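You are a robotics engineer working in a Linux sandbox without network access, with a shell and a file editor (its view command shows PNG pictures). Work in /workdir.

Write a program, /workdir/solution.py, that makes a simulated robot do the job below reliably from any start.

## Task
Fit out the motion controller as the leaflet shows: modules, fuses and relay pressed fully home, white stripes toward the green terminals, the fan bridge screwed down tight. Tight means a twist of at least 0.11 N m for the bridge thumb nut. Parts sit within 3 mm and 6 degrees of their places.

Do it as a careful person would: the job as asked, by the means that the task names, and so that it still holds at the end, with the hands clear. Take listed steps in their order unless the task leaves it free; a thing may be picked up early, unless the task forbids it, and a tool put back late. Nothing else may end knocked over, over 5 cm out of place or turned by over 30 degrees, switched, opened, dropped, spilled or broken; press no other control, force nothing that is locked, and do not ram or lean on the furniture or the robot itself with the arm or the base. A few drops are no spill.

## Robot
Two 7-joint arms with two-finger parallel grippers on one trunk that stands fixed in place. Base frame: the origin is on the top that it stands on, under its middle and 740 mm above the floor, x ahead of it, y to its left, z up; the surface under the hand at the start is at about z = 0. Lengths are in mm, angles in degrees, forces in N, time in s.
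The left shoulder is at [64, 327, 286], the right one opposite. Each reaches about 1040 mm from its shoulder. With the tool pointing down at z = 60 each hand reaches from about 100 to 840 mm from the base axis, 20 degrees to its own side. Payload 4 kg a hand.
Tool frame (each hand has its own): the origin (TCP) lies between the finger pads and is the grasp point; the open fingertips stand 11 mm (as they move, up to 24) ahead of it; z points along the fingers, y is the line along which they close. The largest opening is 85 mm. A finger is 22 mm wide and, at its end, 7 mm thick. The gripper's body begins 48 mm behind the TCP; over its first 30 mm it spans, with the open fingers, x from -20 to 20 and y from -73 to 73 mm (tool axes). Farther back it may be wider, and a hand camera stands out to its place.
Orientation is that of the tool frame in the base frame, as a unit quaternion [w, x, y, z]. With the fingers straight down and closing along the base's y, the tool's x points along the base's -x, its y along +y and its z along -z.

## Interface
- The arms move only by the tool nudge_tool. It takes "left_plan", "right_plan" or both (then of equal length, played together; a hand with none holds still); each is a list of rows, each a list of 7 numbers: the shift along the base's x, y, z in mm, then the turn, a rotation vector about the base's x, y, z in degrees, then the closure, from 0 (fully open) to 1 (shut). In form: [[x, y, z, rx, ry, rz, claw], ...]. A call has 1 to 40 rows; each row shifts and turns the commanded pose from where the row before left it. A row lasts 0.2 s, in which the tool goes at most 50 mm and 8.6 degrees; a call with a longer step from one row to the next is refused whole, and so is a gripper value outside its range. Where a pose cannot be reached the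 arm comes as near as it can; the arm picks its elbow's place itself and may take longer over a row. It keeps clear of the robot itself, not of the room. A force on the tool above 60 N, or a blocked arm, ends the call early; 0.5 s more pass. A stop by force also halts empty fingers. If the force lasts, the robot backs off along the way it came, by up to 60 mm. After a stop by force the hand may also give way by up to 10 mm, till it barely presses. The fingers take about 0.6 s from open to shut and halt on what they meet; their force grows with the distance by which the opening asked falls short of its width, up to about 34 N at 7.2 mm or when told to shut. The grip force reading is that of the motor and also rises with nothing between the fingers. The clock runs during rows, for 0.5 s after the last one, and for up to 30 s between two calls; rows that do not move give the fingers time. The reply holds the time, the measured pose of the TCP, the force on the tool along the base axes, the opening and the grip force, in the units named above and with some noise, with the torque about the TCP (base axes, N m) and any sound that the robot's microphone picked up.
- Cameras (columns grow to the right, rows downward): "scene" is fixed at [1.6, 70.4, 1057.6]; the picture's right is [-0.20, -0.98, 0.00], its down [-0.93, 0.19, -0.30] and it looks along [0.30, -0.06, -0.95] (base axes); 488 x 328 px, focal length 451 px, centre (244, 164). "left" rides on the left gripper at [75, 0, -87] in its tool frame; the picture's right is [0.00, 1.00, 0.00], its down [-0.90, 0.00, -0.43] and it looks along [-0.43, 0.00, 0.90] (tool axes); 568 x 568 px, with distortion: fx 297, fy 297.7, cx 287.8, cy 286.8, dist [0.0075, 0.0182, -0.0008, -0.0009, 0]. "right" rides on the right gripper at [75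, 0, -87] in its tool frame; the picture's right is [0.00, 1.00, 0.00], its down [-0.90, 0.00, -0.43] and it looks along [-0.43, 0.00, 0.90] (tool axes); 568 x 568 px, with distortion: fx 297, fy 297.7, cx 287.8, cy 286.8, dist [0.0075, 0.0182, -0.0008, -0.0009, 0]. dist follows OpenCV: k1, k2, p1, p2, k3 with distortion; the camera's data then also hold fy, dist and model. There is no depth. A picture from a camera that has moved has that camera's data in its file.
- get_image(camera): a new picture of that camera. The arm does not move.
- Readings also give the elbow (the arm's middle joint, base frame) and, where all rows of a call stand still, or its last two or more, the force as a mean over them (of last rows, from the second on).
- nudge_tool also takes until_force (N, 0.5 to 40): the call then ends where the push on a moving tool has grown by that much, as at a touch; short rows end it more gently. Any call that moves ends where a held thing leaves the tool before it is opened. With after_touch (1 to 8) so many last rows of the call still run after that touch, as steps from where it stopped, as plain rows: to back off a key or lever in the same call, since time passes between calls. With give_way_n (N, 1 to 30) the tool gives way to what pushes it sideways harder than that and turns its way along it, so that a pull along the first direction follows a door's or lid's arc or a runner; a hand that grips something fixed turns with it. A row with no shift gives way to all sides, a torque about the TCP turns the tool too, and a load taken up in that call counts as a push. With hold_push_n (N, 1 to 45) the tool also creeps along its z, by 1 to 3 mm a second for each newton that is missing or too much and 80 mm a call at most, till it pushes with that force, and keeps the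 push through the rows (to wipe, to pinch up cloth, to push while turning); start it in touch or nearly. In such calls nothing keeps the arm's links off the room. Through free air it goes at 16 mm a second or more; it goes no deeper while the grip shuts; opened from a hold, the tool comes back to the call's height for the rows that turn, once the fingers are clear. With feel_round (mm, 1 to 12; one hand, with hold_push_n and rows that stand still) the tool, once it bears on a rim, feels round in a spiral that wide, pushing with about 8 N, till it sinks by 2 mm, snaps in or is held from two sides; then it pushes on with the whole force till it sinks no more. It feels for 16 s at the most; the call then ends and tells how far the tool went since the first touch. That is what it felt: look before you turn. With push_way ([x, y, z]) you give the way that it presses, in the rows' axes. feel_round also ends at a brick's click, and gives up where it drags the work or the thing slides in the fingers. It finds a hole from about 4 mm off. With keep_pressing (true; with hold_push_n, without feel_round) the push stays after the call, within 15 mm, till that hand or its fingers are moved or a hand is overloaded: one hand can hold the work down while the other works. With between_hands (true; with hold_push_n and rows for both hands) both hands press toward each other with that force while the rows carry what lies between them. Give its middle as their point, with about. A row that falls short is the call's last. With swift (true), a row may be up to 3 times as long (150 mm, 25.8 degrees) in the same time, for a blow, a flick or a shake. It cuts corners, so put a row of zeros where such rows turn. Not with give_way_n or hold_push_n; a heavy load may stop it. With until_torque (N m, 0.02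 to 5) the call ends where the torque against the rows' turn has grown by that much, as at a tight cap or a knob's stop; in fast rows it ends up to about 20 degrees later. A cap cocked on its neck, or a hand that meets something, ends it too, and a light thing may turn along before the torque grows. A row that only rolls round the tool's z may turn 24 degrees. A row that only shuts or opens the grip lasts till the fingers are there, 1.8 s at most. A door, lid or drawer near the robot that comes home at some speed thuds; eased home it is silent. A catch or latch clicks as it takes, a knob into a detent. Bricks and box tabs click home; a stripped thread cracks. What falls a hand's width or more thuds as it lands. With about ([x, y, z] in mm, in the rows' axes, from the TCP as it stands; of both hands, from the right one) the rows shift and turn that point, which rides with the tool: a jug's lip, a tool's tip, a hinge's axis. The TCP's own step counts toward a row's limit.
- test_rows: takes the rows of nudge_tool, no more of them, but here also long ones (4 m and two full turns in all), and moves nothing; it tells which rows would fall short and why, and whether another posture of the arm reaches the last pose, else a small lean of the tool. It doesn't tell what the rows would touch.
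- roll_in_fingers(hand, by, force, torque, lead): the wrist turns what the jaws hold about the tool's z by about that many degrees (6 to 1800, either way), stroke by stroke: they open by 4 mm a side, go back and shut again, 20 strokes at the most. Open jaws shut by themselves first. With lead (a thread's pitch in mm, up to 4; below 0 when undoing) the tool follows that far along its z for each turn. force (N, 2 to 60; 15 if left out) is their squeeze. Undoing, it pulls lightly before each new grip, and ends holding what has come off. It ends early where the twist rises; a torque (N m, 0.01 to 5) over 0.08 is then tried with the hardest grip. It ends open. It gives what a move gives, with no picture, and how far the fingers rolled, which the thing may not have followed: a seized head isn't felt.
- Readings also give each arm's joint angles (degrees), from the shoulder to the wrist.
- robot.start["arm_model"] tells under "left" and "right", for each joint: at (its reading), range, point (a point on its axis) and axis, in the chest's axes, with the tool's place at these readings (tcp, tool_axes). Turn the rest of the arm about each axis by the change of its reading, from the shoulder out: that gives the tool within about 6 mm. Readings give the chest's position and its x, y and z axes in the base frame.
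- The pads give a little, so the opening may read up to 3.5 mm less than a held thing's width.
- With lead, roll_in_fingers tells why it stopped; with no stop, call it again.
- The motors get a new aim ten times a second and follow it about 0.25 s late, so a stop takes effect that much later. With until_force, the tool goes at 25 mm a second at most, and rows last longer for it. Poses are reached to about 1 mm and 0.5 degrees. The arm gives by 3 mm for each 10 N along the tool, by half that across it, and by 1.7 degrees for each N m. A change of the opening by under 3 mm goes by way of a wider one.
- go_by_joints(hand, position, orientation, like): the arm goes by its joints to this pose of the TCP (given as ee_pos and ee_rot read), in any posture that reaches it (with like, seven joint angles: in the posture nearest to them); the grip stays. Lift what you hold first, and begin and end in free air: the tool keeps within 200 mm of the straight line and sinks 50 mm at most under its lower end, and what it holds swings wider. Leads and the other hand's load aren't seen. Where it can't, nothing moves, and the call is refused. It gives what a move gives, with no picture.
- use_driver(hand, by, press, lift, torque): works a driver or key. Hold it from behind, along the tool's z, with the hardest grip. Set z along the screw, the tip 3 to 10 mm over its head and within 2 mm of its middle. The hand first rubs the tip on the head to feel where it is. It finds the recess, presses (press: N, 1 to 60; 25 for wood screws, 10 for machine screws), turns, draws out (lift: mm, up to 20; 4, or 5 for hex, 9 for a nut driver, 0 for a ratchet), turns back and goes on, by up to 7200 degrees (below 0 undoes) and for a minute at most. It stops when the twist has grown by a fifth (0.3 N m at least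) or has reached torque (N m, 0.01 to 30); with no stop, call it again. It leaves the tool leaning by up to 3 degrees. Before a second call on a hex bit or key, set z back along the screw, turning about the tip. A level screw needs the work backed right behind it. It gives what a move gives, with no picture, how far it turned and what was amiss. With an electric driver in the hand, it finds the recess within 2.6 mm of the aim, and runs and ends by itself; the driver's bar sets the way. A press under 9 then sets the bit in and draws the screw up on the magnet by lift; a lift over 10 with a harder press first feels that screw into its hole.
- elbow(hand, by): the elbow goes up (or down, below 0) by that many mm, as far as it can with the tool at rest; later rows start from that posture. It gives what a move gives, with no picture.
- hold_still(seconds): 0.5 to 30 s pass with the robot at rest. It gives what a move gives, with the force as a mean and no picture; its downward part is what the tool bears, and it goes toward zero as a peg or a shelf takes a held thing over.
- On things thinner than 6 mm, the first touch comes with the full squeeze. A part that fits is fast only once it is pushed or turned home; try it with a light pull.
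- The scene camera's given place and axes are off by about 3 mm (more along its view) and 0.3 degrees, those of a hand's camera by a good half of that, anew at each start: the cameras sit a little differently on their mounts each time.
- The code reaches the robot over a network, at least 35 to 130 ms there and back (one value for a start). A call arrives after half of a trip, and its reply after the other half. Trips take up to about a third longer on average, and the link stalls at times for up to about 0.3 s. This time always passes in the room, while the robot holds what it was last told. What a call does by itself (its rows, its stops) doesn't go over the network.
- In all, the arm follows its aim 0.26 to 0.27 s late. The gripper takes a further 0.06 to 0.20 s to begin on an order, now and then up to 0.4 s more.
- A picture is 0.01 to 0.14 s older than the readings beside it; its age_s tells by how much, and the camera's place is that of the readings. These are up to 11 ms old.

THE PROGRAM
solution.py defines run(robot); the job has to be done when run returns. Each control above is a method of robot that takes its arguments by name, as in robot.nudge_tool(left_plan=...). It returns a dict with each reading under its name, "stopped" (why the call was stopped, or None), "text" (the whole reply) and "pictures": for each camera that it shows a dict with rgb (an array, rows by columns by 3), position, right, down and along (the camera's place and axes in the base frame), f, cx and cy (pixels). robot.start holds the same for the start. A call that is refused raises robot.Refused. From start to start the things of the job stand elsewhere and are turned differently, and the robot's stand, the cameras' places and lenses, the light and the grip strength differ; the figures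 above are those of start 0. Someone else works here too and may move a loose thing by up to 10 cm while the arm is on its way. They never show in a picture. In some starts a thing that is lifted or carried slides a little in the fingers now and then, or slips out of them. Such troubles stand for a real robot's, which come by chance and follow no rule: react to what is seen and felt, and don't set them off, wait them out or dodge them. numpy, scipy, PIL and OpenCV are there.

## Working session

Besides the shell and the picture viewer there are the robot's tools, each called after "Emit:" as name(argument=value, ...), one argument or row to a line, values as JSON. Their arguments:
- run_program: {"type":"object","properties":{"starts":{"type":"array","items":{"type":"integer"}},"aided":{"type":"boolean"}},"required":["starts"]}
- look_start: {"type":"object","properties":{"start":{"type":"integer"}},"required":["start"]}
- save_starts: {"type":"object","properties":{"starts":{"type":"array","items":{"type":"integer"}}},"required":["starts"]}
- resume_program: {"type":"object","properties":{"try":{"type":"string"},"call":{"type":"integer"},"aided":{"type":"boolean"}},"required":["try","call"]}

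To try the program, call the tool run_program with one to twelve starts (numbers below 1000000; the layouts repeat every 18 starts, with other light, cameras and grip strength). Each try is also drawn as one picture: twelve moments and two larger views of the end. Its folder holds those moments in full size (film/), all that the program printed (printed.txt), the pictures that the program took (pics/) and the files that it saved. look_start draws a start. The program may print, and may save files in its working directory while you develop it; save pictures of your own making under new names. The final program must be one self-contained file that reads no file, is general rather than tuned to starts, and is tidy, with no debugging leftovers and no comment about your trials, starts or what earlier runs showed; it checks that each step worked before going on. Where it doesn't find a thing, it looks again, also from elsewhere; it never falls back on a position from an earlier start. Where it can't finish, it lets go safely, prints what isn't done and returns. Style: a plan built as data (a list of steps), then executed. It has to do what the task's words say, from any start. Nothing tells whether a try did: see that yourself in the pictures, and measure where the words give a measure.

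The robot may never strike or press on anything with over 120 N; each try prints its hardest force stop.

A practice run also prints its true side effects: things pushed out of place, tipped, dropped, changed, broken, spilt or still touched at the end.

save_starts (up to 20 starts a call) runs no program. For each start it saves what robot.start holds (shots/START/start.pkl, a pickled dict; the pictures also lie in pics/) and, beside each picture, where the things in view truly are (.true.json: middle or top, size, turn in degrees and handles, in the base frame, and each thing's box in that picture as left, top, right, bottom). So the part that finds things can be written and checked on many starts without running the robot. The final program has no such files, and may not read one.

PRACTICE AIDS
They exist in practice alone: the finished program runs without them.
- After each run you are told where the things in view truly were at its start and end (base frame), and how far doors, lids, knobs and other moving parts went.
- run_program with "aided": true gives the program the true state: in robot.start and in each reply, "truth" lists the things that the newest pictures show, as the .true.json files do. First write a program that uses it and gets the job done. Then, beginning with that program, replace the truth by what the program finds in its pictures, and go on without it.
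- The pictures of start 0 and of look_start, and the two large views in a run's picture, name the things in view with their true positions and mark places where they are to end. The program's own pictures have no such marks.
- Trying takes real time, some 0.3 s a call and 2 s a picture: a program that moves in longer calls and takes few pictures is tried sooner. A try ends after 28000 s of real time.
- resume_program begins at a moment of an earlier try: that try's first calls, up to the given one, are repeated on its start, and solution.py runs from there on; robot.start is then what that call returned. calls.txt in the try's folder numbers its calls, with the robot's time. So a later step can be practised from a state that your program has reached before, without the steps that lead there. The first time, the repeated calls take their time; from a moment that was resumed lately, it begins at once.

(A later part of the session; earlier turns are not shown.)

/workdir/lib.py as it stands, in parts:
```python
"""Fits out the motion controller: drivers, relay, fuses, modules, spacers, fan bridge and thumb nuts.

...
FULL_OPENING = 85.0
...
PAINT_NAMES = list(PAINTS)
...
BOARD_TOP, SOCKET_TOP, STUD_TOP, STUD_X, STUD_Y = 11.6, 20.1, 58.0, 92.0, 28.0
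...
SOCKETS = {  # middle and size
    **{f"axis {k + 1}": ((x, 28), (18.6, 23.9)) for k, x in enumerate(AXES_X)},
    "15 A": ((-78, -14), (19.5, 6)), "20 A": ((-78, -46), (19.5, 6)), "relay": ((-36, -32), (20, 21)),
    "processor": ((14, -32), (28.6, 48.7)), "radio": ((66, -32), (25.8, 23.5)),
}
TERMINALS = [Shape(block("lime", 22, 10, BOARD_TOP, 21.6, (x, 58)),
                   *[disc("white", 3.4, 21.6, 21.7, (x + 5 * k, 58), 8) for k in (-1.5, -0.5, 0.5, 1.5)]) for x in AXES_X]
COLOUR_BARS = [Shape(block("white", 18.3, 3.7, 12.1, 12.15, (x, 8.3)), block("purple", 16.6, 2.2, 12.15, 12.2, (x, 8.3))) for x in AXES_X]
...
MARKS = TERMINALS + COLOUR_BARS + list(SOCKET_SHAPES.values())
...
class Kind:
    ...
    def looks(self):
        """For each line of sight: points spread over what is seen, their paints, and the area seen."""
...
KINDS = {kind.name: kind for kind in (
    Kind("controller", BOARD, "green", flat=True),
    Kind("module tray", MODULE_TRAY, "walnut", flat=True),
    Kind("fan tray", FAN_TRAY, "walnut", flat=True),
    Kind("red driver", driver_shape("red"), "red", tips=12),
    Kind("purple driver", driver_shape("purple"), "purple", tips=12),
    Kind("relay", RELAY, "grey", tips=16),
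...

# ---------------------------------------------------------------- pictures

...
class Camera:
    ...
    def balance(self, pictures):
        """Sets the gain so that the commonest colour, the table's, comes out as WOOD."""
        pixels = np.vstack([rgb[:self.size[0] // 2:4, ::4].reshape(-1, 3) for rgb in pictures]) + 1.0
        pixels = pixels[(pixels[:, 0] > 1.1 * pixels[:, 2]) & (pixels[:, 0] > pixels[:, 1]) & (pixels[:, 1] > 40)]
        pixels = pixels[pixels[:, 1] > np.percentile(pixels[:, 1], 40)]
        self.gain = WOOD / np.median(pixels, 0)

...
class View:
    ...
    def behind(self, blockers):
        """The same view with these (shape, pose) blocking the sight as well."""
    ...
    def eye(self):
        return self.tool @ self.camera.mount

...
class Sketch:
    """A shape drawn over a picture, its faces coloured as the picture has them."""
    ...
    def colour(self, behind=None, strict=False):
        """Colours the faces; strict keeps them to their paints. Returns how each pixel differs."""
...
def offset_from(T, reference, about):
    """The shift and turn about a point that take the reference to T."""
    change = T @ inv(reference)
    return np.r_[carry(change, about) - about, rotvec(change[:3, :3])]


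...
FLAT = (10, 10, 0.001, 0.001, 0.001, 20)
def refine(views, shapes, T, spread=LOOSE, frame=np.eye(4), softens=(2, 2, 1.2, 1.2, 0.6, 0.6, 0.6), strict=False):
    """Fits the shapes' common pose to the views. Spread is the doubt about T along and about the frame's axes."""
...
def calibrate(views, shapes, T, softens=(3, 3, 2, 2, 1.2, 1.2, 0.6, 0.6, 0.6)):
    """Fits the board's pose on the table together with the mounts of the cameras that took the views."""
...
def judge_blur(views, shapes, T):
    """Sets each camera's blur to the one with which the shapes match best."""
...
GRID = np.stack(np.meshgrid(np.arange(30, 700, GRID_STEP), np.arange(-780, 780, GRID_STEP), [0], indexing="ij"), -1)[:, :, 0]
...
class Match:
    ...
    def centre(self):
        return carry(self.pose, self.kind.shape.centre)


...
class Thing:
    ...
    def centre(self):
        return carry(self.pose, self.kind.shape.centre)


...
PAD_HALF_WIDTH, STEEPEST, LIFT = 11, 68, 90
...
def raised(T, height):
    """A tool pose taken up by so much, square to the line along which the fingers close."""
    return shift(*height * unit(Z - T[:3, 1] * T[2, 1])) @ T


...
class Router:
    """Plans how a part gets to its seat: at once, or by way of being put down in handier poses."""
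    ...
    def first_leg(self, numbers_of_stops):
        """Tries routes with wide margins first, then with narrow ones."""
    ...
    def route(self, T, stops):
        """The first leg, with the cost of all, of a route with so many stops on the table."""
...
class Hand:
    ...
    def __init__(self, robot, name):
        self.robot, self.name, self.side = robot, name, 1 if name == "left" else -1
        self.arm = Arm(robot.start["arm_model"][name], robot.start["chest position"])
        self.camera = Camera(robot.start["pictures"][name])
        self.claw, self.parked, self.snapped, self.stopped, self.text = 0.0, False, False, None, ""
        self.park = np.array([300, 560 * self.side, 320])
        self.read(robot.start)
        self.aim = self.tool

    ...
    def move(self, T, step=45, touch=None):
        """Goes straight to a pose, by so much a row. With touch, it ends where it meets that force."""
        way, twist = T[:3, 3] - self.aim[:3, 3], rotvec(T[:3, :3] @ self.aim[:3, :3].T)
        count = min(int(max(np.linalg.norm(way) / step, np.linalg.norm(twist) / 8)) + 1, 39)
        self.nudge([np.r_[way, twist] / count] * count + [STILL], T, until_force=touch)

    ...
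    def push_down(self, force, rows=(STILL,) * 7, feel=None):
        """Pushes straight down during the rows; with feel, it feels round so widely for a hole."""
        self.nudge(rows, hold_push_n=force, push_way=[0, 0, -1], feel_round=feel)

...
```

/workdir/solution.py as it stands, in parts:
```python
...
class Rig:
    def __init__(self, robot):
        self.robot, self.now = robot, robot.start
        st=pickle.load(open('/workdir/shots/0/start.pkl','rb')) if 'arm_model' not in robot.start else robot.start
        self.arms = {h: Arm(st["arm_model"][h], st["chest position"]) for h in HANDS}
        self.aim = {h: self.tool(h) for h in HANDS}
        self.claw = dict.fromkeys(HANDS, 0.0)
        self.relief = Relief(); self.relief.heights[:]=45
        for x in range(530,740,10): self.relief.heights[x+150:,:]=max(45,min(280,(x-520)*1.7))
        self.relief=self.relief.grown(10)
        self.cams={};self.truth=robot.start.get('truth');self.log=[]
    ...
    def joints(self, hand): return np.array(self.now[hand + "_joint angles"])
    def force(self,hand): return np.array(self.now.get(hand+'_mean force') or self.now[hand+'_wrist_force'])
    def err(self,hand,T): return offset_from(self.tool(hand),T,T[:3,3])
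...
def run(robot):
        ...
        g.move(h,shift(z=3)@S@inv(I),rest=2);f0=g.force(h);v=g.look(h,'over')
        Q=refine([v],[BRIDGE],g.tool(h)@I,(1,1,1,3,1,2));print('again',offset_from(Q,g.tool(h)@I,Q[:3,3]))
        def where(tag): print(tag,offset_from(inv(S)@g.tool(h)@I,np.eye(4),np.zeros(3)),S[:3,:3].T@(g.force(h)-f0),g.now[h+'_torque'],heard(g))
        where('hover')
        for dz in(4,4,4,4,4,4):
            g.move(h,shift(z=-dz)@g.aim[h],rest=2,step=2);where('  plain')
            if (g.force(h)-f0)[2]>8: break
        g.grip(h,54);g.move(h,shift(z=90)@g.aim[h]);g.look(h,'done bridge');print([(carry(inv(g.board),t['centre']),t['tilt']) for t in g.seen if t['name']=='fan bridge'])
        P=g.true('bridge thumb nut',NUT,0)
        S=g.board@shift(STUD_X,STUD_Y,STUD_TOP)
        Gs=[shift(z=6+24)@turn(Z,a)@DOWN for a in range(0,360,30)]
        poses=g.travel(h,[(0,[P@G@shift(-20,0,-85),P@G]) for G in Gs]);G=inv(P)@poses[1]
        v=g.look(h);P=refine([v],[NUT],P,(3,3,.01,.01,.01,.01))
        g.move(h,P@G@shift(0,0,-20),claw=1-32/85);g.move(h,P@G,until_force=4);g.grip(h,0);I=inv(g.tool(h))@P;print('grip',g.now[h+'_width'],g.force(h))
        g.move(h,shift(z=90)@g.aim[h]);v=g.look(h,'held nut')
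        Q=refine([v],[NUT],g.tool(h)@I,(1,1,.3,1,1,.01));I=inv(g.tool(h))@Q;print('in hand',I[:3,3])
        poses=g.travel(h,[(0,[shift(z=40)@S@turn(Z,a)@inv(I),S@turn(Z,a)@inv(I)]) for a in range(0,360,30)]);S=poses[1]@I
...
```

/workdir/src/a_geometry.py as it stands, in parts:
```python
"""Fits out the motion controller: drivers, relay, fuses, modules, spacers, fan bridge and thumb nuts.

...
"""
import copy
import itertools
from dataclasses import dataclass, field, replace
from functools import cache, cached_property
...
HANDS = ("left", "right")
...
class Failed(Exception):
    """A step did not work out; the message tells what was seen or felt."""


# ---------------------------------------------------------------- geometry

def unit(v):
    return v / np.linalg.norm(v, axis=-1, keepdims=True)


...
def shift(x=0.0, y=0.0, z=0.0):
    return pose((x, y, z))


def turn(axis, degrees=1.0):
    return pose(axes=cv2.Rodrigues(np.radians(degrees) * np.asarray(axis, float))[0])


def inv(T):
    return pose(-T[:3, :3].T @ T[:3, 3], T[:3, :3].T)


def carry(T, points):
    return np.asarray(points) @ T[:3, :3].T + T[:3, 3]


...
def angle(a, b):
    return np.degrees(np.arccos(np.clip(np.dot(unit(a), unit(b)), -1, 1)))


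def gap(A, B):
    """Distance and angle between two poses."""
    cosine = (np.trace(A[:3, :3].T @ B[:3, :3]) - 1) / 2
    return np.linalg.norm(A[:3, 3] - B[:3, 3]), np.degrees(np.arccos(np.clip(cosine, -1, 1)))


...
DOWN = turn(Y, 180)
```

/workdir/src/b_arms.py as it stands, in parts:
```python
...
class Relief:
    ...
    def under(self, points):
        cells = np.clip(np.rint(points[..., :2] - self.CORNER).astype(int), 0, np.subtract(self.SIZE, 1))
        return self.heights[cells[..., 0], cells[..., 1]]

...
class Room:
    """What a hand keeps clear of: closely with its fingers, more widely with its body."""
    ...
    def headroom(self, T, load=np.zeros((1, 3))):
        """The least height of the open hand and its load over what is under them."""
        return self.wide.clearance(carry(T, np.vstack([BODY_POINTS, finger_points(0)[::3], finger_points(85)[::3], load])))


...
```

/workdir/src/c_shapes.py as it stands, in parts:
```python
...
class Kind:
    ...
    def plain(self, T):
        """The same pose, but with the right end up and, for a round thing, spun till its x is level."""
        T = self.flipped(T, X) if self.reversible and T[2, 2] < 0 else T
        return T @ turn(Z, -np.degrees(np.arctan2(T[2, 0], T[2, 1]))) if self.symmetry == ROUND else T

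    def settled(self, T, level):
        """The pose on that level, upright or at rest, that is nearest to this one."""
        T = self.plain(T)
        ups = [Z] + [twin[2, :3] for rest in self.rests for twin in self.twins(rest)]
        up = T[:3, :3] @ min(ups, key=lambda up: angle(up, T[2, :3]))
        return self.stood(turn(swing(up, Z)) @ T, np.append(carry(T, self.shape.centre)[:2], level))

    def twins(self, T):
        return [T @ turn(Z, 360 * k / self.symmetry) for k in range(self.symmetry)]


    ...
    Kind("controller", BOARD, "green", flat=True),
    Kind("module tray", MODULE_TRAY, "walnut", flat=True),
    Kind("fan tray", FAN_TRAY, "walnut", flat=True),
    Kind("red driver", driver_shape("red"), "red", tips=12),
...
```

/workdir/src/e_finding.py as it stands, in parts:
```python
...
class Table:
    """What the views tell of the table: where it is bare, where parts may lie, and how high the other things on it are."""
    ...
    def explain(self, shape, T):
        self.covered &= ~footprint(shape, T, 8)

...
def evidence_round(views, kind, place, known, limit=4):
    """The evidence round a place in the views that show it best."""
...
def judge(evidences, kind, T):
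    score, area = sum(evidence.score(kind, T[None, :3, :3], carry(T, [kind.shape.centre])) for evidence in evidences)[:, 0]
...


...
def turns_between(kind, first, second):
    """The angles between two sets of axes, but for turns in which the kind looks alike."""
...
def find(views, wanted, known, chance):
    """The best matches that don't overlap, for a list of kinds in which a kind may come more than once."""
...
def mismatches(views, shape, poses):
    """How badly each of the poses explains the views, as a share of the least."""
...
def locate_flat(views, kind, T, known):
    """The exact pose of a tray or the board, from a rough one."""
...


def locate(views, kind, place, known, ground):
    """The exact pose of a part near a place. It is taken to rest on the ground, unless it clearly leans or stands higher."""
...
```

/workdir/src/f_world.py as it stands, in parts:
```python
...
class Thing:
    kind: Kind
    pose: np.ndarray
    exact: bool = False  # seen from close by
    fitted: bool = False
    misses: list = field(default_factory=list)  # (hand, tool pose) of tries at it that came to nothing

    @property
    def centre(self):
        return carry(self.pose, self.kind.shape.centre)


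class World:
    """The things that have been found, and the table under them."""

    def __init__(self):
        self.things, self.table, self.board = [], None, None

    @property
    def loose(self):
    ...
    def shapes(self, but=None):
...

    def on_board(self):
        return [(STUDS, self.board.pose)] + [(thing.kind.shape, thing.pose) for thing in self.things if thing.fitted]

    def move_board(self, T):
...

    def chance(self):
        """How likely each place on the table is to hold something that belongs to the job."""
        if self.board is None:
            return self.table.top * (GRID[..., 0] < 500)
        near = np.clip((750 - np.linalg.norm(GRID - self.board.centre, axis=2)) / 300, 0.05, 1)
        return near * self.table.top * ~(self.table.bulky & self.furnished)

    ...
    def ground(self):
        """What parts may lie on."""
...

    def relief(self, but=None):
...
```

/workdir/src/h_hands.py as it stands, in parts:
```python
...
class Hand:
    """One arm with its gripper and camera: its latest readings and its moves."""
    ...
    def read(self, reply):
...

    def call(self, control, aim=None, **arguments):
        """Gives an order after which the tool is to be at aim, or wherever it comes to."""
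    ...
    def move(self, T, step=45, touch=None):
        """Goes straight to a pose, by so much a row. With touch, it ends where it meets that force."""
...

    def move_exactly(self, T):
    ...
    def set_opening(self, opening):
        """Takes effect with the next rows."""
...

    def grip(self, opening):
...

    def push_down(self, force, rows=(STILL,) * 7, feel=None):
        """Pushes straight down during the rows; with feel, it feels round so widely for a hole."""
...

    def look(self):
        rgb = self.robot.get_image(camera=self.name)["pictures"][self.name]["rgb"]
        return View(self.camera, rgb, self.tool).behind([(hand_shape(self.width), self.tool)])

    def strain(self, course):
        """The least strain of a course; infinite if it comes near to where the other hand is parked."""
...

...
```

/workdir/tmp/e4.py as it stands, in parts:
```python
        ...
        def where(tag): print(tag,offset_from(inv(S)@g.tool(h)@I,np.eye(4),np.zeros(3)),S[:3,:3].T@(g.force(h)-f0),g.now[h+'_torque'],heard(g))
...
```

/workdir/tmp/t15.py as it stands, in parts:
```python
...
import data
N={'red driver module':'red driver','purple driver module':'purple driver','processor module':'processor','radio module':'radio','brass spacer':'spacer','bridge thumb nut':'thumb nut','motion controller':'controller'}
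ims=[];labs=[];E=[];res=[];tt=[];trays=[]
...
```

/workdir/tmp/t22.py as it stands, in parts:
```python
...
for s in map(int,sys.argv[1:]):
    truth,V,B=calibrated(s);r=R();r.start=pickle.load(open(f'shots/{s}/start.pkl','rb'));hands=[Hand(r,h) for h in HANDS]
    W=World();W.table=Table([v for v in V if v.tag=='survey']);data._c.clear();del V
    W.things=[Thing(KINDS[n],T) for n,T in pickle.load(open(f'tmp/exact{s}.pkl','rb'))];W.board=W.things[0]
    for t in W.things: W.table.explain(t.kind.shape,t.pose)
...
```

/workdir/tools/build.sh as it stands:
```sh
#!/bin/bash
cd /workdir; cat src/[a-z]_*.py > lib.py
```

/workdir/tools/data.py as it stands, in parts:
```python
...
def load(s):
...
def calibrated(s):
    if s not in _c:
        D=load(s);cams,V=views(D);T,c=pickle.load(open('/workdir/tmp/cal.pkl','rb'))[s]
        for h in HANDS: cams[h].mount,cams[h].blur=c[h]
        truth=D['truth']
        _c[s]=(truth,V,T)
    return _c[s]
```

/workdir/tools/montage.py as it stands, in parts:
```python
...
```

```bash
cd /workdir && python - <<'EOF'
import re
p='src/f_world.py';s=open(p).read()
s=s.replace('''    exact: bool = False  # seen from close by
    fitted: bool = False
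''','''    driven: bool = False  # felt or heard to go home
    fitted: bool = False  # seen to be home as well
''')
s=s.replace('''    def __init__(self):
        self.things, self.table, self.board = [], None, None

''','''    def __init__(self, table=None):
        self.things, self.table = [], table

    @property
    def board(self):
        return self.things[0] if self.things else None

''')
s=s.replace('''    def on_board(self):''','''    def take_in(self, views, names):
        """Adds those of the named things that the views show and that aren't known yet."""
        known = [thing.kind.name for thing in self.things]
        wanted = [KINDS[name] for name in dict.fromkeys(names) for _ in range(names.count(name) - known.count(name))]
        for match in find(views, wanted, self.shapes(), self.chance()) if wanted else []:
            kind, T = match.kind, match.pose
            if kind.flat:
                T = locate_flat(views, kind, T, [(thing.kind.shape, thing.pose) for thing in self.loose])
            elif kind.shape.radius > 50:
                T = refine([evidence.view for evidence in evidence_round(views, kind, match.centre, [], 3)], [kind.shape], T)
            self.add(Thing(kind, T))

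    def add(self, thing):
        self.things.append(thing)
        self.table.explain(thing.kind.shape, thing.pose)

    def on_board(self):''')
open(p,'w').write(s)
p='src/e_finding.py';s=open(p).read()
s+='''

def bar_colour(views, bar, T):
    """Whether the bar printed beside a driver's socket is red or purple."""
    sketches = [sketch for sketch in (Sketch(view, bar, T) for view in views) if sketch.window]
    total = np.zeros(3)
    for sketch in sketches:
        sketch.colour()
        total += (sketch.cover * sketch.free[..., None]).sum((0, 1)) * (sketch.paints == PAINT_NAMES.index("purple")) @ sketch.colours
    return "red" if total[0] > 1.7 * total[2] else "purple"
'''
open(p,'w').write(s)
p='src/h_hands.py';s=open(p).read()
s=s.replace('''    def look(self):''','''    def roll(self, degrees, lead, torque):
        """Screws what is between the fingers onward and leaves them open. Tells whether the twist has reached the torque."""
        self.call(self.robot.roll_in_fingers, hand=self.name, by=degrees, lead=lead, force=15, torque=torque)
        self.set_opening(self.width)
        return "torque asked for" in self.text

    def look(self):''')
open(p,'w').write(s)
EOF
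cat > src/i_looking.py <<'EOF'


# ---------------------------------------------------------------- getting about and looking

LOOKOUTS = ((380, 430, 70), (380, 230, 70), (360, 0, 70), (300, -100, -10), (290, 120, -30), (330, 420, -70))  # x, y, yaw
BOARD_SIGHTS = ((80, 25), (170, -10), (-90, 5), (0, -15))  # yaw and lean of the tool
CLOSE_SIGHTS = np.array([(25, 70, 70), (-45, 0, 65), (25, -70, 70)])  # where the part is in the tool frame
NO_LOAD = np.zeros((1, 3))


def upright_at(place):
    return [(0, [shift(*place) @ turn(Z, yaw) @ DOWN]) for yaw in range(0, 360, 30)]


class Scout:
    """The two hands, of which one works while the other is parked, and what they have seen."""

    def __init__(self, robot):
        self.hands, self.world = [Hand(robot, name) for name in HANDS], World()
        self.random, self.surveys, self.driver_colours = np.random.default_rng(0), 0, None

    def travel(self, hand, courses, carried=None, load=NO_LOAD):
        """Takes a hand to the start of the best of the (cost, poses), if need be by a detour. Returns these poses."""
        room = Room(self.world.relief(carried))
        lack = 45 - room.headroom(hand.aim, load)
        if lack > 3:
            hand.move(shift(z=min(lack, 100)) @ hand.aim)
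        course = hand.travel(courses, room, load)
        if course is None:
            hand.travel(upright_at((380, 200 * hand.side, 280)), room, load)
            course = hand.travel(courses, room, load)
        if course is None:
            course = hand.travel([(cost, [shift(z=110) @ poses[0], *poses]) for cost, poses in courses], room, load)
            if course is None:
                raise Failed("the arm found no way there")
            course = course[1:]
            hand.move(course[0])
        return course

    def park(self, hand):
        if not hand.parked:
            with contextlib.suppress(Failed):
                self.travel(hand, upright_at(hand.park))
                hand.parked = True

    def go(self, hand, courses):
        """Like travel, for an empty hand, which opens; the other hand is parked first."""
        self.park(self.hands[hand is self.hands[0]])
        hand.grip(FULL_OPENING) if hand.claw else None
        return self.travel(hand, courses)

    def look_from(self, hand, choices):
        """A view for each list of (cost, poses) that the hand can get to."""
        views = []
        for courses in choices:
            with contextlib.suppress(Failed):
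                self.go(hand, courses)
                views.append(hand.look())
        return views

    def overview(self, hand):
        """Views of the hand's side of the table, each time from somewhat different places."""
        choices = []
        for lookout in LOOKOUTS:
            x, y, yaw = lookout + self.random.uniform(-30, 30, 3) * (self.surveys > 0)
            choices.append([(abs(more), [shift(x, hand.side * y, 240) @ turn(Z, hand.side * yaw + more) @ DOWN]) for more in (0, 25, -25)])
        views = self.look_from(hand, choices)
        if views and not self.surveys:
            hand.camera.balance([view.rgb for view in views])
        return views

    def board_views(self, hand):
        middle = shift(*self.world.board.pose[:2, 3], 20)
        room, choices = Room(self.world.relief()), []
        for yaw, lean in BOARD_SIGHTS:
            courses = []
            for more, other in itertools.product(range(-60, 61, 20), (lean, 0, -lean)):
                T = middle @ turn(Z, hand.side * yaw + more) @ turn(Y, other) @ DOWN @ shift(-35, 0, -105)
                lack = max(25 - room.headroom(T), 0)
                courses.append((abs(more) + 3 * abs(other - lean) + lack, [shift(z=lack) @ T]))
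            choices.append(courses)
        return [view.behind(self.world.on_board()) for view in self.look_from(hand, choices)]

    def survey(self, parts):
        """Looks the table over with both hands, and finds the board, the trays and those of the parts that aren't fitted."""
        views = [view for hand in self.hands for view in self.overview(hand)]
        self.surveys += 1
        old, world = self.world, World(Table(views))
        world.take_in(views, ["controller"])
        if world.board is None:
            raise Failed("the controller is not to be seen")
        for thing in old.things:
            if thing.fitted:
                world.add(replace(thing, pose=world.board.pose @ inv(old.board.pose) @ thing.pose))
        for name in ("module tray", "fan bridge", "fan tray"):
            world.take_in(views, [name])
        self.world = world
        near = [view for hand in self.hands[::-1] for view in self.board_views(hand)]
        if self.driver_colours is None:
            world.move_board(calibrate(near, MARKS, world.board.pose))
            judge_blur(near, TERMINALS[::2], world.board.pose)
            self.driver_colours = [bar_colour(near, bar, world.board.pose) for bar in COLOUR_BARS]
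        else:
            world.move_board(refine(near, MARKS, world.board.pose, FLAT, softens=(3, 2, 2, 1.2, 0.6, 0.6)))
        world.take_in(views + near, parts(self.driver_colours))
        for tray in world.things[1:]:
            if tray.kind.flat:
                tray.pose = locate_flat(views, tray.kind, tray.pose, [(thing.kind.shape, thing.pose) for thing in world.loose])

    def close_views(self, thing):
        """Three views of a part from close by, taken by the hand that gets there more easily."""
        room, place, choices = Room(self.world.relief()), thing.centre, {hand: [] for hand in self.hands}
        sights = CLOSE_SIGHTS * (1.8 if thing.kind.shape.radius > 50 else 1)
        for hand, lean, yaw in itertools.product(self.hands, (0, 20, -20), range(0, 360, 30)):
            outward = unit((place - hand.arm.shoulder) * (1, 1, 0))
            frame = shift(*place) @ turn(np.cross(Z, outward), lean) @ turn(Z, yaw) @ DOWN
            way = [frame @ shift(*-point) for ends in zip(sights, sights[1:]) for point in np.linspace(*ends, 4)]
            lack = max(22 - min(room.headroom(T) for T in way), 0)
            cost = abs(lean) + 0.7 * lack + self.random.uniform(0, 30) * bool(thing.misses)
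            choices[hand].append((cost, [shift(z=lack) @ frame @ shift(*-sight) for sight in sights]))
        hand = min(self.hands, key=lambda hand: min(cost + hand.strain(poses) for cost, poses in choices[hand]) + 25 * hand.parked)
        views = []
        for T in self.go(hand, choices[hand]):
            hand.move(T) if views else None
            views.append(hand.look())
        return views

    def inspect(self, thing):
        """Finds the exact pose of a part, and of those right beside it. Tells whether the part is there or nearby."""
        world = self.world
        for _ in range(2):
            views = self.close_views(thing)
            match = locate(views, thing.kind, thing.centre, world.shapes(thing), world.ground())
            if match.quality > 0.9:
                thing.pose = match.pose
                break
            nearby = find(views, [thing.kind], world.shapes(thing), world.chance())
            if not nearby:
                return False
            thing.pose = nearby[0].pose
        else:
            return False
        for other in world.loose:
            if other is not thing and np.linalg.norm(other.centre - thing.centre) < 55 > other.kind.shape.radius:
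                match = locate(views, other.kind, other.centre, world.shapes(other), world.ground())
                other.pose = match.pose if match.quality > 0.9 else other.pose
        return True

    def seen_at(self, view, thing, T, spread):
        """The pose of a thing that should be at T, or None if the view doesn't show it there."""
        kind, others = thing.kind, self.world.shapes(thing)
        blockers = self.world.on_board() if kind.flat else [(shape, at) for shape, at in others if shape.radius < 50]
        view = view.behind(blockers)
        T = refine([view], MARKS if kind.flat else [kind.shape], T, spread, softens=(2, 1.2, 1.2, 0.6, 0.6))
        evidences = evidence_round([view], kind, carry(T, kind.shape.centre), [] if kind.flat else others)
        return T if evidences and judge(evidences, kind, T).quality > 0.5 else None

    def follow_board(self, view):
        """Keeps up with small shifts of the board."""
        board = self.world.board
        T = self.seen_at(view, board, board.pose, (0.7, 0.7, 0.001, 0.001, 0.001, 0.4))
        if T is None or np.any(np.greater(gap(T, board.pose), (4, 2))):
            raise Lost("the board is not where it was")
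        self.world.move_board(T)
EOF
cat > src/j_handling.py <<'EOF'


# ---------------------------------------------------------------- handling parts

@dataclass
class Hold:
    """A part in a hand."""

    thing: Thing
    leg: Leg
    inside: np.ndarray  # the part's pose in the tool frame

    @property
    def hand(self):
        return self.leg.hand

    @property
    def pose(self):
        return self.hand.tool @ self.inside

    @property
    def firm(self):
        return self.hand.claw == 1 and max(self.leg.width - 4.5, 0.7) < self.hand.width < self.leg.width + 2.5

    def tool_for(self, T):
        return T @ inv(self.inside)

    def above(self, T):
        return self.pose[2, 3] - T[2, 3]

    def lower(self, T, touch):
        """Goes straight down till the part touches, at the latest somewhat under the height of T."""
        self.hand.move(shift(z=-self.above(T) - 0.45 * touch) @ self.hand.aim, step=3, touch=touch)


def press(hold, seat):
    """Presses a module, relay or fuse into its socket."""
    hand = hold.hand
    hand.snapped = False
    hold.lower(seat, 12)
    if not hand.snapped and hold.above(seat) > 3:
        hand.push_down(18, feel=3)
    if hand.snapped or hold.above(seat) < 4:
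        hand.push_down(25)
    if not hand.snapped and hold.above(seat) > 1:
        raise Failed("it did not snap into its socket")


def slide(hold, seat, short=0):
    """Slides a part down its studs to so far short of its seat, feeling round wherever it catches."""
    for _ in range(4):
        hold.lower(seat, 4)
        if hold.above(seat) < short + 1.3:
            return
        hold.hand.push_down(9, feel=3)
    raise Failed("it did not slide down")


def screw(hold, seat):
    """Puts a thumb nut on its thread and turns it tight."""
    slide(hold, seat, THREAD_LENGTH + 1)
    if not any(hold.hand.roll(1300, THREAD_PITCH, NUT_TORQUE) for _ in range(3)):
        raise Failed("it did not get tight")


class Fitter(Scout):
    """Picks parts up, turns them over where need be, and brings them home."""

    def pick(self, thing, leg):
        """Shuts a hand on a part, after a last look."""
        hand, tool = leg.hand, leg.start @ leg.grasp
        thing.misses.append((hand, tool))
        self.go(hand, [(0, [raised(tool, LIFT), tool])])
        start = self.seen_at(hand.look(), thing, leg.start, (0.5, 0.5, 0.001, 0.001, 0.001, 1.5))
        if start is None or np.any(np.greater(gap(start, leg.start), (2.5, 8))):
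            raise Failed("it is not where it was")
        tool = start @ leg.grasp
        hand.grip(leg.opening)
        hand.move_exactly(raised(tool, 35))
        try:
            hand.move(tool, step=4, touch=4)
            if gap(hand.tool, tool)[0] > 2.5:
                raise Failed("the fingers met something")
            hand.grip(0)
            hold = Hold(thing, replace(leg, start=start), inv(hand.tool) @ start)
            hold.inside = shift(y=-(hold.inside @ leg.grasp)[1, 3]) @ hold.inside
            if not hold.firm:
                raise Failed(f"the fingers shut to {hand.width:.0f} mm instead of {leg.width:.0f}")
        except Failed:
            self.withdraw(leg)
            raise
        return hold

    def withdraw(self, leg):
        leg.hand.grip(leg.opening)
        leg.hand.move(raised(leg.hand.aim, 65), step=15)

    def bring(self, hold, T, height):
        """Lifts the part and takes it to that height over a pose."""
        hand, tool = hold.hand, hold.tool_for(T)
        hold.thing.driven = False
        hand.move(raised(hand.aim, max(LIFT - hold.pose[2, 3] / 2, 50)), step=15)
        self.travel(hand, [(0, [raised(tool, LIFT), tool])], hold.thing, carry(hold.inside, hold.thing.kind.shape.corners))
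        if not hold.firm:
            raise Failed("it slipped out of the fingers")
        hand.move(raised(tool, max(height, 45)), step=20)
        hand.move(raised(tool, height), step=5, touch=5)
        if hand.stopped:
            raise Failed("something is in the way")

    def look_in_hand(self, hold):
        """Corrects the part's pose in the hand, freely if it is seen to have slid. Returns the view."""
        hand, shape = hold.hand, hold.thing.kind.shape
        view, spreads = hand.look(), ((0.4, 0.3, 0.3, 0.4, 0.6, 0.6), (4, 0.5, 4, 1.5, 12, 1.5))
        poses = [refine([view], [shape], hold.pose, spread, hand.tool, strict=True) for spread in spreads]
        hold.inside = inv(hand.tool) @ poses[np.argmin(mismatches([view], shape, poses) + (0, 0.12))]
        return view.behind([(shape, hold.pose)])

    def put_down(self, hold, T):
        self.bring(hold, T, 14)
        self.look_in_hand(hold)
        hold.hand.move(raised(hold.tool_for(T), -3), step=3, touch=2.5)
        if hold.above(T) > 7:
            raise Failed("something is in the way")

    def line_up(self, hold, step):
        """Takes the part to just over its socket or studs. Returns its seat."""
        board, hand, height = self.world.board, hold.hand, step.entry - step.seat
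        local = inv(board.pose) @ hold.leg.target
        self.bring(hold, hold.leg.target, height + 12)
        self.follow_board(self.look_in_hand(hold))
        tool = hold.tool_for(board.pose @ local)
        if np.any(np.greater(gap(tool, board.pose @ local @ hold.leg.grasp), (6, 14))):
            raise Failed("it has slid too far in the fingers")
        hand.move_exactly(shift(z=height + 4) @ tool)
        return board.pose @ local

    def carry_out(self, thing, leg, step):
        """One leg of the part's route. After a mishap the part goes back where it lay, unless it is in its place."""
        hold = self.pick(thing, leg)
        try:
            if not leg.last:
                self.put_down(hold, leg.target)
            else:
                stays = step.entered(self.world.board, thing.pose) and len(thing.misses) % 3
                step.means(hold, leg.target if stays else self.line_up(hold, step))
                thing.driven = True
            thing.misses.pop()
        except Failed:
            if hold.firm and not step.entered(self.world.board, hold.pose):
                with contextlib.suppress(Failed):
                    self.put_down(hold, hold.leg.start)
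            raise
        finally:
            thing.pose = hold.pose
            if not step.entered(self.world.board, hold.pose):
                thing.pose = thing.kind.settled(hold.pose, float(self.world.ground().under(thing.centre)))
            self.withdraw(leg)

    def check(self, hand, thing, step):
        """Looks whether the part that the hand has just left is home."""
        hand.grip(FULL_OPENING)
        view, board = hand.look(), self.world.board
        self.follow_board(view.behind([(thing.kind.shape, thing.pose)]))
        seat = min(thing.kind.twins(step.seat_on(board)), key=lambda T: gap(T, thing.pose)[1])
        T = self.seen_at(view, thing, seat, (0.15, 0.15, 3, 1, 1, 1))
        if T is None or not step.home(board, T):
            raise Failed("it is not seen to be home")
        thing.pose, thing.fitted = seat, True

    def choose(self, step):
        """The part for a step: one that is in its place already, else the one that promises least trouble."""
        board = self.world.board
        things = [thing for thing in self.world.loose if thing.kind.name == step.part]
        if not things:
            raise Lost("it is not to be seen")
        return min(things, key=lambda thing: np.linalg.norm(thing.centre - step.seat_on(board)[:3, 3]) + 60 * len(thing.misses)
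                   + 2 * angle(thing.kind.plain(thing.pose)[:3, 2], Z) - 1000 * step.entered(board, thing.pose))

    def advance(self, step):
        """Takes a part one leg further. Tells whether the step is done."""
        thing, board = self.choose(step), self.world.board
        if not self.inspect(thing):
            raise Lost("it is not where it was")
        kind, seat = thing.kind, step.seat_on(board)
        if thing.driven and step.home(board, thing.pose):
            thing.pose, thing.fitted = seat, True
            return True
        tilts = [angle(T[:3, 2], Z) for T in (thing.pose, np.eye(4), *kind.rests)]
        at_rest = np.abs(np.subtract(tilts[1:], tilts[0])).min() < 4 or kind.shape.radius > 50 or step.entered(board, thing.pose)
        leg = Router(self.world, self.hands, thing, seat).first_leg((0, 1, 2, 3) if at_rest else (1, 0, 2, 3))
        self.carry_out(thing, leg, step)
        if leg.last:
            self.check(leg.hand, thing, step)
        return leg.last
EOF
cat > src/k_plan.py <<'EOF'


# ---------------------------------------------------------------- the plan

THREAD_PITCH, THREAD_LENGTH, NUT_TORQUE = 0.8, 4.6, 0.16
ROUNDS = 14


@dataclass(frozen=True)
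class Step:
    """A part and its place: x and y on the board, and the heights of its foot where it enters and where it is home."""

    part: str
    place: str
    at: tuple
    entry: float
    seat: float
    means: Callable

    def __str__(self):
        return f"{self.part} ({self.place})"

    def seat_on(self, board):
        return board.pose @ shift(*self.at, self.seat)

    def offset(self, board, T):
        """How far a pose is beside the seat, above it, and turned from it."""
        kind = KINDS[self.part]
        local = inv(self.seat_on(board)) @ kind.plain(T)
        return np.linalg.norm(local[:2, 3]), local[2, 3], turns_between(kind, local[None, :3, :3], np.eye(3)[None]).item()

    def entered(self, board, T):
        return bool(np.all(np.less(self.offset(board, T), (3, self.entry - self.seat - 1.5, 10))))

    def home(self, board, T):
        return bool(np.all(np.less(self.offset(board, T), (2, 1.6, 5))))


def make_plan(driver_colours):
    """The leaflet's steps. Bars on the board tell which colour of driver goes where."""
    plugs = [(f"{colour} driver", f"axis {k + 1}") for k, colour in enumerate(driver_colours)]
    plugs += [("blue fuse", "15 A"), ("yellow fuse", "20 A"), ("relay", "relay"), ("radio", "radio"), ("processor", "processor")]
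    studs = (("first stud", (-STUD_X, STUD_Y)), ("second stud", (STUD_X, STUD_Y)))
    return [
        *[Step(part, f"{socket} socket", SOCKETS[socket][0], SOCKET_TOP, 14.0, press) for part, socket in plugs],
        *[Step("spacer", stud, at, STUD_TOP, BOARD_TOP, slide) for stud, at in studs],
        Step("fan bridge", "both studs", (0, STUD_Y), STUD_TOP, 41.6, slide),
        *[Step("thumb nut", stud, at, STUD_TOP, 45.6, screw) for stud, at in studs],
    ]


def parts_for(driver_colours):
    return [step.part for step in make_plan(driver_colours)]


def execute(fitter, step):
    """Goes at a step till it is done; where something is lost, or mishaps pile up, the table is looked over anew."""
    mishaps, lost = 0, False
    for _ in range(ROUNDS):
        try:
            if lost:
                lost = False
                fitter.survey(parts_for)
            if fitter.advance(step):
                return True
        except Failed as trouble:
            print(f"{step}: {trouble}")
            mishaps += 1
            lost = isinstance(trouble, Lost) or mishaps % 4 == 0
    return False


def first_survey(fitter):
    for _ in range(3):
        try:
            fitter.survey(parts_for)
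            return True
        except Failed as trouble:
            print(f"Survey: {trouble}")
    return False


def run(robot):
    fitter = Fitter(robot)
    if first_survey(fitter):
        left = make_plan(fitter.driver_colours)
        while left and execute(fitter, left[0]):
            print(f"Fitted: {left.pop(0)}")
        print("Not done: " + ", ".join(map(str, left)) if left else "The controller is fitted out.")
    else:
        print("Not done: nothing is fitted, as the controller was not found.")
    for hand in fitter.hands:
        fitter.park(hand)
EOF
python - <<'EOF'
p='/workdir/src/a_geometry.py';s=open(p).read()
s=s.replace("import copy\n","import contextlib\nimport copy\n").replace("from dataclasses","from collections.abc import Callable\nfrom dataclasses")
s=s.replace('''    """A step did not work out; the message tells what was seen or felt."""
''','''    """A step did not work out; the message tells what was seen or felt."""


class Lost(Failed):
    """A thing is not where it was last seen."""
''')
open(p,'w').write(s)
EOF
bash tools/build.sh; python -c "import lib"; head -12 runs/011_start0/calls.txt | cut -c1-200; tail -3 runs/011_start0/calls.txt | cut -c1-200; grep -c . runs/011_start0/calls.txt; grep -il refus runs/*/calls.txt | head -3; ls runs/011_start0/pics | head -5
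```

```text
1 2.8 s go_by_joints
2 8.4 s go_by_joints
3 8.4 s get_image
4 17.5 s go_by_joints
5 17.6 s get_image
6 24.3 s go_by_joints
7 24.4 s get_image
8 31.4 s go_by_joints
9 31.5 s get_image
10 38.8 s go_by_joints
11 42.5 s go_by_joints
12 42.5 s get_image
180 332.2 s nudge_tool
181 332.2 s get_image
182 336.1 s go_by_joints
182
000_left.json
000_left.png
000_right.json
000_right.png
000_scene.json
```

```bash
cd /workdir && cat > tools/hooks.py <<'EOF'


# ================================================================ DEV HOOKS
import pickle, time, traceback, resource
np.set_printoptions(suppress=True, linewidth=200, precision=1)
_N = {'red driver module':'red driver','purple driver module':'purple driver','processor module':'processor','radio module':'radio','brass spacer':'spacer','bridge thumb nut':'thumb nut','motion controller':'controller'}
class D: n = 0; t = 0; truth = None; looks = []; f = None; fitter = None; pics = 0
def log(*a):
    if D.f is None: D.f = open('log.txt', 'w')
    print(f'{D.n:4d} {D.t:6.0f}', *a, file=D.f, flush=True)
class Proxy:
    def __init__(s, r): s.r = r; s.start = r.start; s.Refused = r.Refused
    def __getattr__(s, name):
        def f(**kw):
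            try: rep = getattr(s.r, name)(**kw)
            except s.r.Refused as e:
                log('REFUSED', name, str(e)[:150], np.array(kw.get('position', 0)), np.array(kw.get('like', 0))); raise
            D.n += 1; dt = rep.get('time_s', D.t) - D.t; D.t += dt
            if name == 'get_image': D.truth = rep.get('truth'); return rep
            h = kw.get('hand') or ('left' if 'left_plan' in kw else 'right')
            extra = [l for l in rep['text'].split('\n') if not l.startswith(('left_', 'right_', 'chest', 'time_s', 'left j', 'right j', 'truth'))]
            opts = {k: v for k, v in kw.items() if k in ('until_force', 'hold_push_n', 'feel_round', 'by')}
            log('   .', name[:5], h[0], opts or '', np.array(rep[h + '_ee_pos']), 'F', np.array(rep[h + '_wrist_force']), 'w', rep[h + '_width'], extra or '', f'{dt:.0f}s' if name[0] == 'g' else '')
            return rep
        return f
def versus(kind, T):
    c = carry(T, kind.shape.centre); yaw = np.degrees(np.arctan2(T[1, 0], T[0, 0])); s = f'{c} T{angle(T[:3, 2], Z):.0f} yaw{yaw:.0f}'
    ts = [t for t in D.truth or [] if _N.get(t['name'], t['name']) == kind.name]
    if ts:
        t = min(ts, key=lambda t: np.linalg.norm(c - t['centre'])); s += f" | err {c - t['centre']} true T{t.get('tilt')} yaw{t.get('yaw')}"
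    return s
def wrap(owner, name, after=None, before=None):
    old = owner[name] if isinstance(owner, dict) else getattr(owner, name)
    def new(*a, **k):
        t0 = time.process_time(); b = before(*a, **k) if before else None
        try: r = old(*a, **k)
        except Failed as e: log('FAIL in', name, ':', e); raise
        if after: after(r, time.process_time() - t0, b, *a, **k)
        return r
    owner.__setitem__(name, new) if isinstance(owner, dict) else setattr(owner, name, new)
def _look(v, dt, b, hand):
    D.looks.append(dict(n=D.n, hand=hand.name, tool=v.tool, width=hand.width, truth=D.truth)); v.n = D.n
    with open('looks.pkl', 'ab') as f: pickle.dump(D.looks[-1], f)
wrap(Hand, 'look', _look)
wrap(globals(), 'locate', lambda m, dt, b, views, kind, *a: log('locate', kind.name, f'q{m.quality:.1f}', versus(kind, m.pose), f'{dt:.0f}s'))
def _tl(T): return round(angle(T[:3, 2], -Z))
wrap(Router, 'first_leg', lambda g, dt, b, r, n: log('leg', g.hand.name, 'last' if g.last else f'to {g.target[:3, 3]}', f'c{g.cost:.0f} tilts {_tl(g.start @ g.grasp)},{_tl(g.target @ g.grasp)} w{g.width:.1f} o{g.opening:.1f}', 'grasp', g.grasp[:3, 3], f'{dt:.0f}s'))
wrap(Fitter, 'look_in_hand', lambda v, dt, b, s, h: log('in hand', offset_from(h.inside, b, carry(b, h.thing.kind.shape.centre)), versus(h.thing.kind, h.pose)), lambda s, h: h.inside.copy())
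wrap(Scout, 'seen_at', lambda T, dt, b, s, v, th, T0, sp: log('seen', th.kind.name, None if T is None else offset_from(T, T0, carry(T0, th.kind.shape.centre)), f'q{D.q:.1f}'))
wrap(globals(), 'judge', lambda m, *a: setattr(D, 'q', m.quality))
wrap(Hold, 'lower', lambda r, dt, b, h, T, touch: log('lowered', (inv(T) @ h.pose)[:3, 3]))
wrap(Fitter, 'withdraw', None, lambda s, leg: log('release', (inv(leg.target) @ leg.hand.tool @ inv(leg.grasp))[:3, 3]))
wrap(Scout, 'survey', lambda r, dt, b, s, p: log('survey', f'{dt:.0f}s', s.driver_colours, [(t.kind.name, t.centre.round()[:2].tolist()) for t in s.world.things if not t.fitted], [h.camera.blur for h in s.hands]))
for _n in ('pick', 'bring', 'check', 'travel'): wrap(Fitter, _n)
def snapshot(s, step):
    w = s.world
    pickle.dump(dict(n=D.n, t=D.t, step=str(step), index=make_plan(s.driver_colours).index(step), colours=s.driver_colours, surveys=s.surveys, table={k: np.packbits(v) for k, v in vars(w.table).items()},
        things=[(t.kind.name, t.pose, t.driven, t.fitted, [(h.name, T) for h, T in t.misses]) for t in w.things],
        hands=[(h.camera.mount, h.camera.gain, h.camera.blur, h.aim, h.claw, h.parked, h.joints, h.tool) for h in s.hands]), open(f'state{D.n}.pkl', 'wb'))
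    log('=====', step, resource.getrusage(0).ru_maxrss // 1024, 'MB')
wrap(Fitter, 'advance', None, snapshot)
def restore(s, path):
    S = pickle.load(open(path, 'rb')); table = Table.__new__(Table)
    for k, v in S['table'].items(): setattr(table, k, np.unpackbits(v)[:GRID[..., 0].size].reshape(GRID.shape[:2]) > 0)
    s.world, s.driver_colours, s.surveys = World(table), S['colours'], S['surveys']; hs = {h.name: h for h in s.hands}
    s.world.things = [Thing(KINDS[n], T, d, f, [(hs[h], P) for h, P in m]) for n, T, d, f, m in S['things']]
    for h, v in zip(s.hands, S['hands']): h.camera.mount, h.camera.gain, h.camera.blur, h.aim, h.claw, h.parked, h.joints, h.tool = v
    D.n, D.t = S['n'], S['t']; return S['index']
_run = run
def run(robot):
    robot = Proxy(robot)
    try:
        if 'arm_model' in robot.start:
            pickle.dump({k: v for k, v in robot.start.items() if k != 'pictures'} | dict(pictures={h: dict(robot.start['pictures'][h], rgb=np.zeros((568, 568, 0))) for h in HANDS}), open('start.pkl', 'wb'))
            return _run(robot)
        folder, n, count = open('/workdir/tmp/resume.txt').read().split()[:3]
        first = pickle.load(open(f'/workdir/runs/{folder}/start.pkl', 'rb')); pickle.dump(first, open('start.pkl', 'wb'))
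        robot.start = first | robot.start | dict(pictures=first['pictures']); fitter = Fitter(robot)
        k = restore(fitter, f'/workdir/runs/{folder}/state{n}.pkl')
        for step in make_plan(fitter.driver_colours)[k:k + int(count)]:
            if not execute(fitter, step): break
            print('Fitted', step)
    except Exception: log(traceback.format_exc()); raise
EOF
cat > tools/dev.sh <<'EOF'
#!/bin/bash
cd /workdir; bash tools/build.sh; cat lib.py tools/hooks.py > solution.py; cp solution.py devlib.py
EOF
cat > tmp/t24.py <<'EOF'
import sys,time;sys.path.insert(0,'tools')
from data import *
import data,lib
N={'red driver module':'red driver','purple driver module':'purple driver','processor module':'processor','radio module':'radio','brass spacer':'spacer','bridge thumb nut':'thumb nut','motion controller':'controller'}
class R: pass
for s in map(int,sys.argv[1:]):
    D=load(s);cams,V=views(D);r=R();r.start=pickle.load(open(f'shots/{s}/start.pkl','rb'));f=Fitter(r);truth=D['truth'];del D
    V=[v for v in V if v.tag in('survey','board')]
    f.overview=lambda h:[v for v in V if v.tag=='survey' and v.hand==h.name]
    f.board_views=lambda h:[v.behind(f.world.on_board()) for v in V if v.tag=='board' and v.hand==h.name]
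    t0=time.time();f.survey(parts_for);out=[]
    B=pickle.load(open('/workdir/tmp/cal.pkl','rb'))[s][0]
    ex=pickle.load(open(f'tmp/exact{s}.pkl','rb'))
    for th in f.world.things:
        d=min([np.linalg.norm(th.centre-t['centre']) for t in truth if N.get(t['name'],t['name'])==th.kind.name] or [-1])
        if th.kind.flat: out.append(f"{th.kind.name[0]}{np.round(gap([T for n,T in ex if n==th.kind.name][0],th.pose),1)}")
        elif d>6: out.append(f'{th.kind.name} d{d:.0f}')
    rs=[]
    for bar in COLOUR_BARS:
        total=np.zeros(3)
        for v in V:
            k=Sketch(v,bar,f.world.board.pose)
            if v.tag=='board' and k.window: k.colour();total+=(k.cover*k.free[...,None]).sum((0,1))*(k.paints==PAINT_NAMES.index('purple'))@k.colours
        rs.append(total[0]/total[2])
    print(s,round(time.time()-t0),len(f.world.things),''.join(c[0] for c in f.driver_colours),np.array(rs),' '.join(out),flush=True)
EOF
bash tools/dev.sh; export OMP_NUM_THREADS=1; (python tmp/t24.py 0 2 3 4 5 6 > tmp/a.txt 2>&1 & python tmp/t24.py 9 10 12 13 16 17 > tmp/b.txt 2>&1; wait); cat tmp/a.txt tmp/b.txt
```

```text
Still running in the background as job /tmp/bash_jobs.1000/54f6e4faaff1 (pid 3634).
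```

```bash
cd /workdir && cat tmp/a.txt tmp/b.txt; ps aux | grep t24 | head; free -m
```

```text
0 124 18 rprpp [3.39 0.93 3.16 0.94 0.94] c[0.3 0.4] m[0.7 0.2] f[6.1 0.9] relay d10 yellow fuse d7
2 107 18 rprpp [3.12 0.91 3.13 0.9  0.9 ] c[0. 0.] m[0.2 0. ] f[0. 0.]
3 71 18 rprpp [3.41 0.92 3.35 0.92 0.92] c[0. 0.] m[0.1 0. ] f[  1.8 179.7]
4 98 18 rprpp [3.24 0.92 3.12 0.92 0.91] c[0.1 0. ] m[0.1 0. ] fan bridge d412 f[1.6 0.7]
5 93 18 rprpp [3.14 0.89 3.08 0.9  0.94] c[0.1 0. ] m[0.2 0.2] f[0.1 0.1] radio d7
9 117 18 rprpp [3.75 0.92 3.37 0.93 0.93] c[0. 0.] m[0.1 0. ] fan bridge d15 f[6.5 0.6]
10 95 18 rprpp [3.81 0.92 3.74 0.92 0.95] c[0.2 0.1] m[0.1 0.2] fan bridge d8 f[1.9 0.5]
12 81 18 rprpp [3.79 0.93 3.32 0.9  0.9 ] c[0.1 0. ] m[0.1 0. ] f[0.1 0. ] fan bridge d9
13 99 18 rprpp [3.01 0.89 2.97 0.89 0.88] c[0.1 0. ] m[0.1 0.1] fan bridge d10 f[0.3 0.1]
16 85 18 rprpp [3.73 0.9  3.48 0.9  0.9 ] c[0.4 0.1] m[0.2 0.1] fan bridge d18 f[0.6 0.1] relay d8
17 93 18 rprpp [3.14 0.92 3.2  0.95 0.92] c[0. 0.] m[0.3 0. ] f[0.3 0.5] purple driver d8
agent     3665  0.0  0.0   4320  2684 ?        S    22:16   0:00 grep t24
               total        used        free      shared  buff/cache   available
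Mem:            3987         566        3260          13         379        3420
Swap:              0           0           0
```

```bash
cd /workdir && pkill -f t24.py; python - <<'EOF'
p='src/f_world.py';s=open(p).read()
s=s.replace("return near * self.table.top * ~(self.table.bulky & self.furnished)","return near * self.table.top * np.where(self.table.bulky, 0 if self.furnished else 0.25, 1)")
s=s.replace("""                T = refine([evidence.view for evidence in evidence_round(views, kind, match.centre, [], 3)], [kind.shape], T)
""","""                best = [evidence.view for evidence in evidence_round(views, kind, match.centre, [], 3)]
                T = refine(best, [kind.shape], T, softens=(6, 5, 5, 4, 4, 3, 3, 2, 1))
""")
open(p,'w').write(s)
EOF
bash tools/dev.sh; export OMP_NUM_THREADS=1; python -m cProfile -o tmp/prof.out tmp/t24.py 4; python - <<'EOF'
import pstats
p=pstats.Stats('/workdir/tmp/prof.out');p.sort_stats('cumulative').print_stats(32)
EOF
```

```text
4 89 18 rprpp [3.24 0.92 3.12 0.92 0.91] c[0.1 0. ] m[0.1 0. ] f[2.2 0.4]
Mon Dec 21 22:18:31 2026    /workdir/tmp/prof.out

         4867766 function calls (4849314 primitive calls) in 92.607 seconds

   Ordered by: cumulative time
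   List reduced from 2476 to 32 due to restriction <32>

   ncalls  tottime  percall  cumtime  percall filename:lineno(function)
    386/1    0.016    0.000   92.610   92.610 {built-in method builtins.exec}
        1    0.008    0.008   92.609   92.609 tmp/t24.py:1(<module>)
        1    0.001    0.001   88.303   88.303 /workdir/lib.py:1485(survey)
        5    0.001    0.000   63.185   12.637 /workdir/lib.py:1068(take_in)
        5    0.020    0.004   45.814    9.163 /workdir/lib.py:943(find)
       51    1.018    0.020   27.105    0.531 /workdir/lib.py:903(search)
6145/4755    0.336    0.000   27.025    0.006 {built-in method builtins.sum}
        5    0.001    0.000   26.671    5.334 /workdir/lib.py:981(locate_flat)
       11    0.040    0.004   25.232    2.294 /workdir/lib.py:666(refine)
    11020    3.867    0.000   25.081    0.002 /workdir/lib.py:787(score)
     1674    9.762    0.006   20.879    0.012 /workdir/lib.py:631(equations)
     1970    6.584    0.003   18.944    0.010 /workdir/lib.py:588(__init__)
    13496    0.091    0.000   18.167    0.001 /workdir/lib.py:921(<genexpr>)
        5    5.172    1.034   14.843    2.969 /workdir/lib.py:804(paint_maps)
    11224    4.028    0.000   13.316    0.001 /workdir/lib.py:780(cells)
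        1    0.077    0.077   12.830   12.830 /workdir/lib.py:688(calibrate)
    17541    7.157    0.000    9.253    0.001 /workdir/lib.py:505(project)
    99488    7.801    0.000    7.801    0.000 {method 'reduce' of 'numpy.ufunc' objects}
     1910    2.603    0.001    7.282    0.004 /workdir/lib.py:615(colour)
     2572    1.434    0.001    7.137    0.003 /workdir/lib.py:558(draw)
      278    0.640    0.002    6.906    0.025 /workdir/lib.py:756(__init__)
      241    0.004    0.000    6.875    0.029 /workdir/lib.py:914(<genexpr>)
     1512    0.030    0.000    6.045    0.004 /workdir/lib.py:702(<genexpr>)
       13    0.789    0.061    5.677    0.437 /workdir/lib.py:399(looks)
     7997    0.072    0.000    4.798    0.001 /workdir/lib.py:574(smooth)
     7997    4.684    0.001    4.684    0.001 {GaussianBlur}
     1892    1.517    0.001    4.432    0.002 /workdir/lib.py:578(fill_in)
     5952    2.136    0.000    4.239    0.001 /workdir/lib.py:313(nearness)
     5952    1.719    0.000    3.322    0.001 /workdir/lib.py:303(draw)
```

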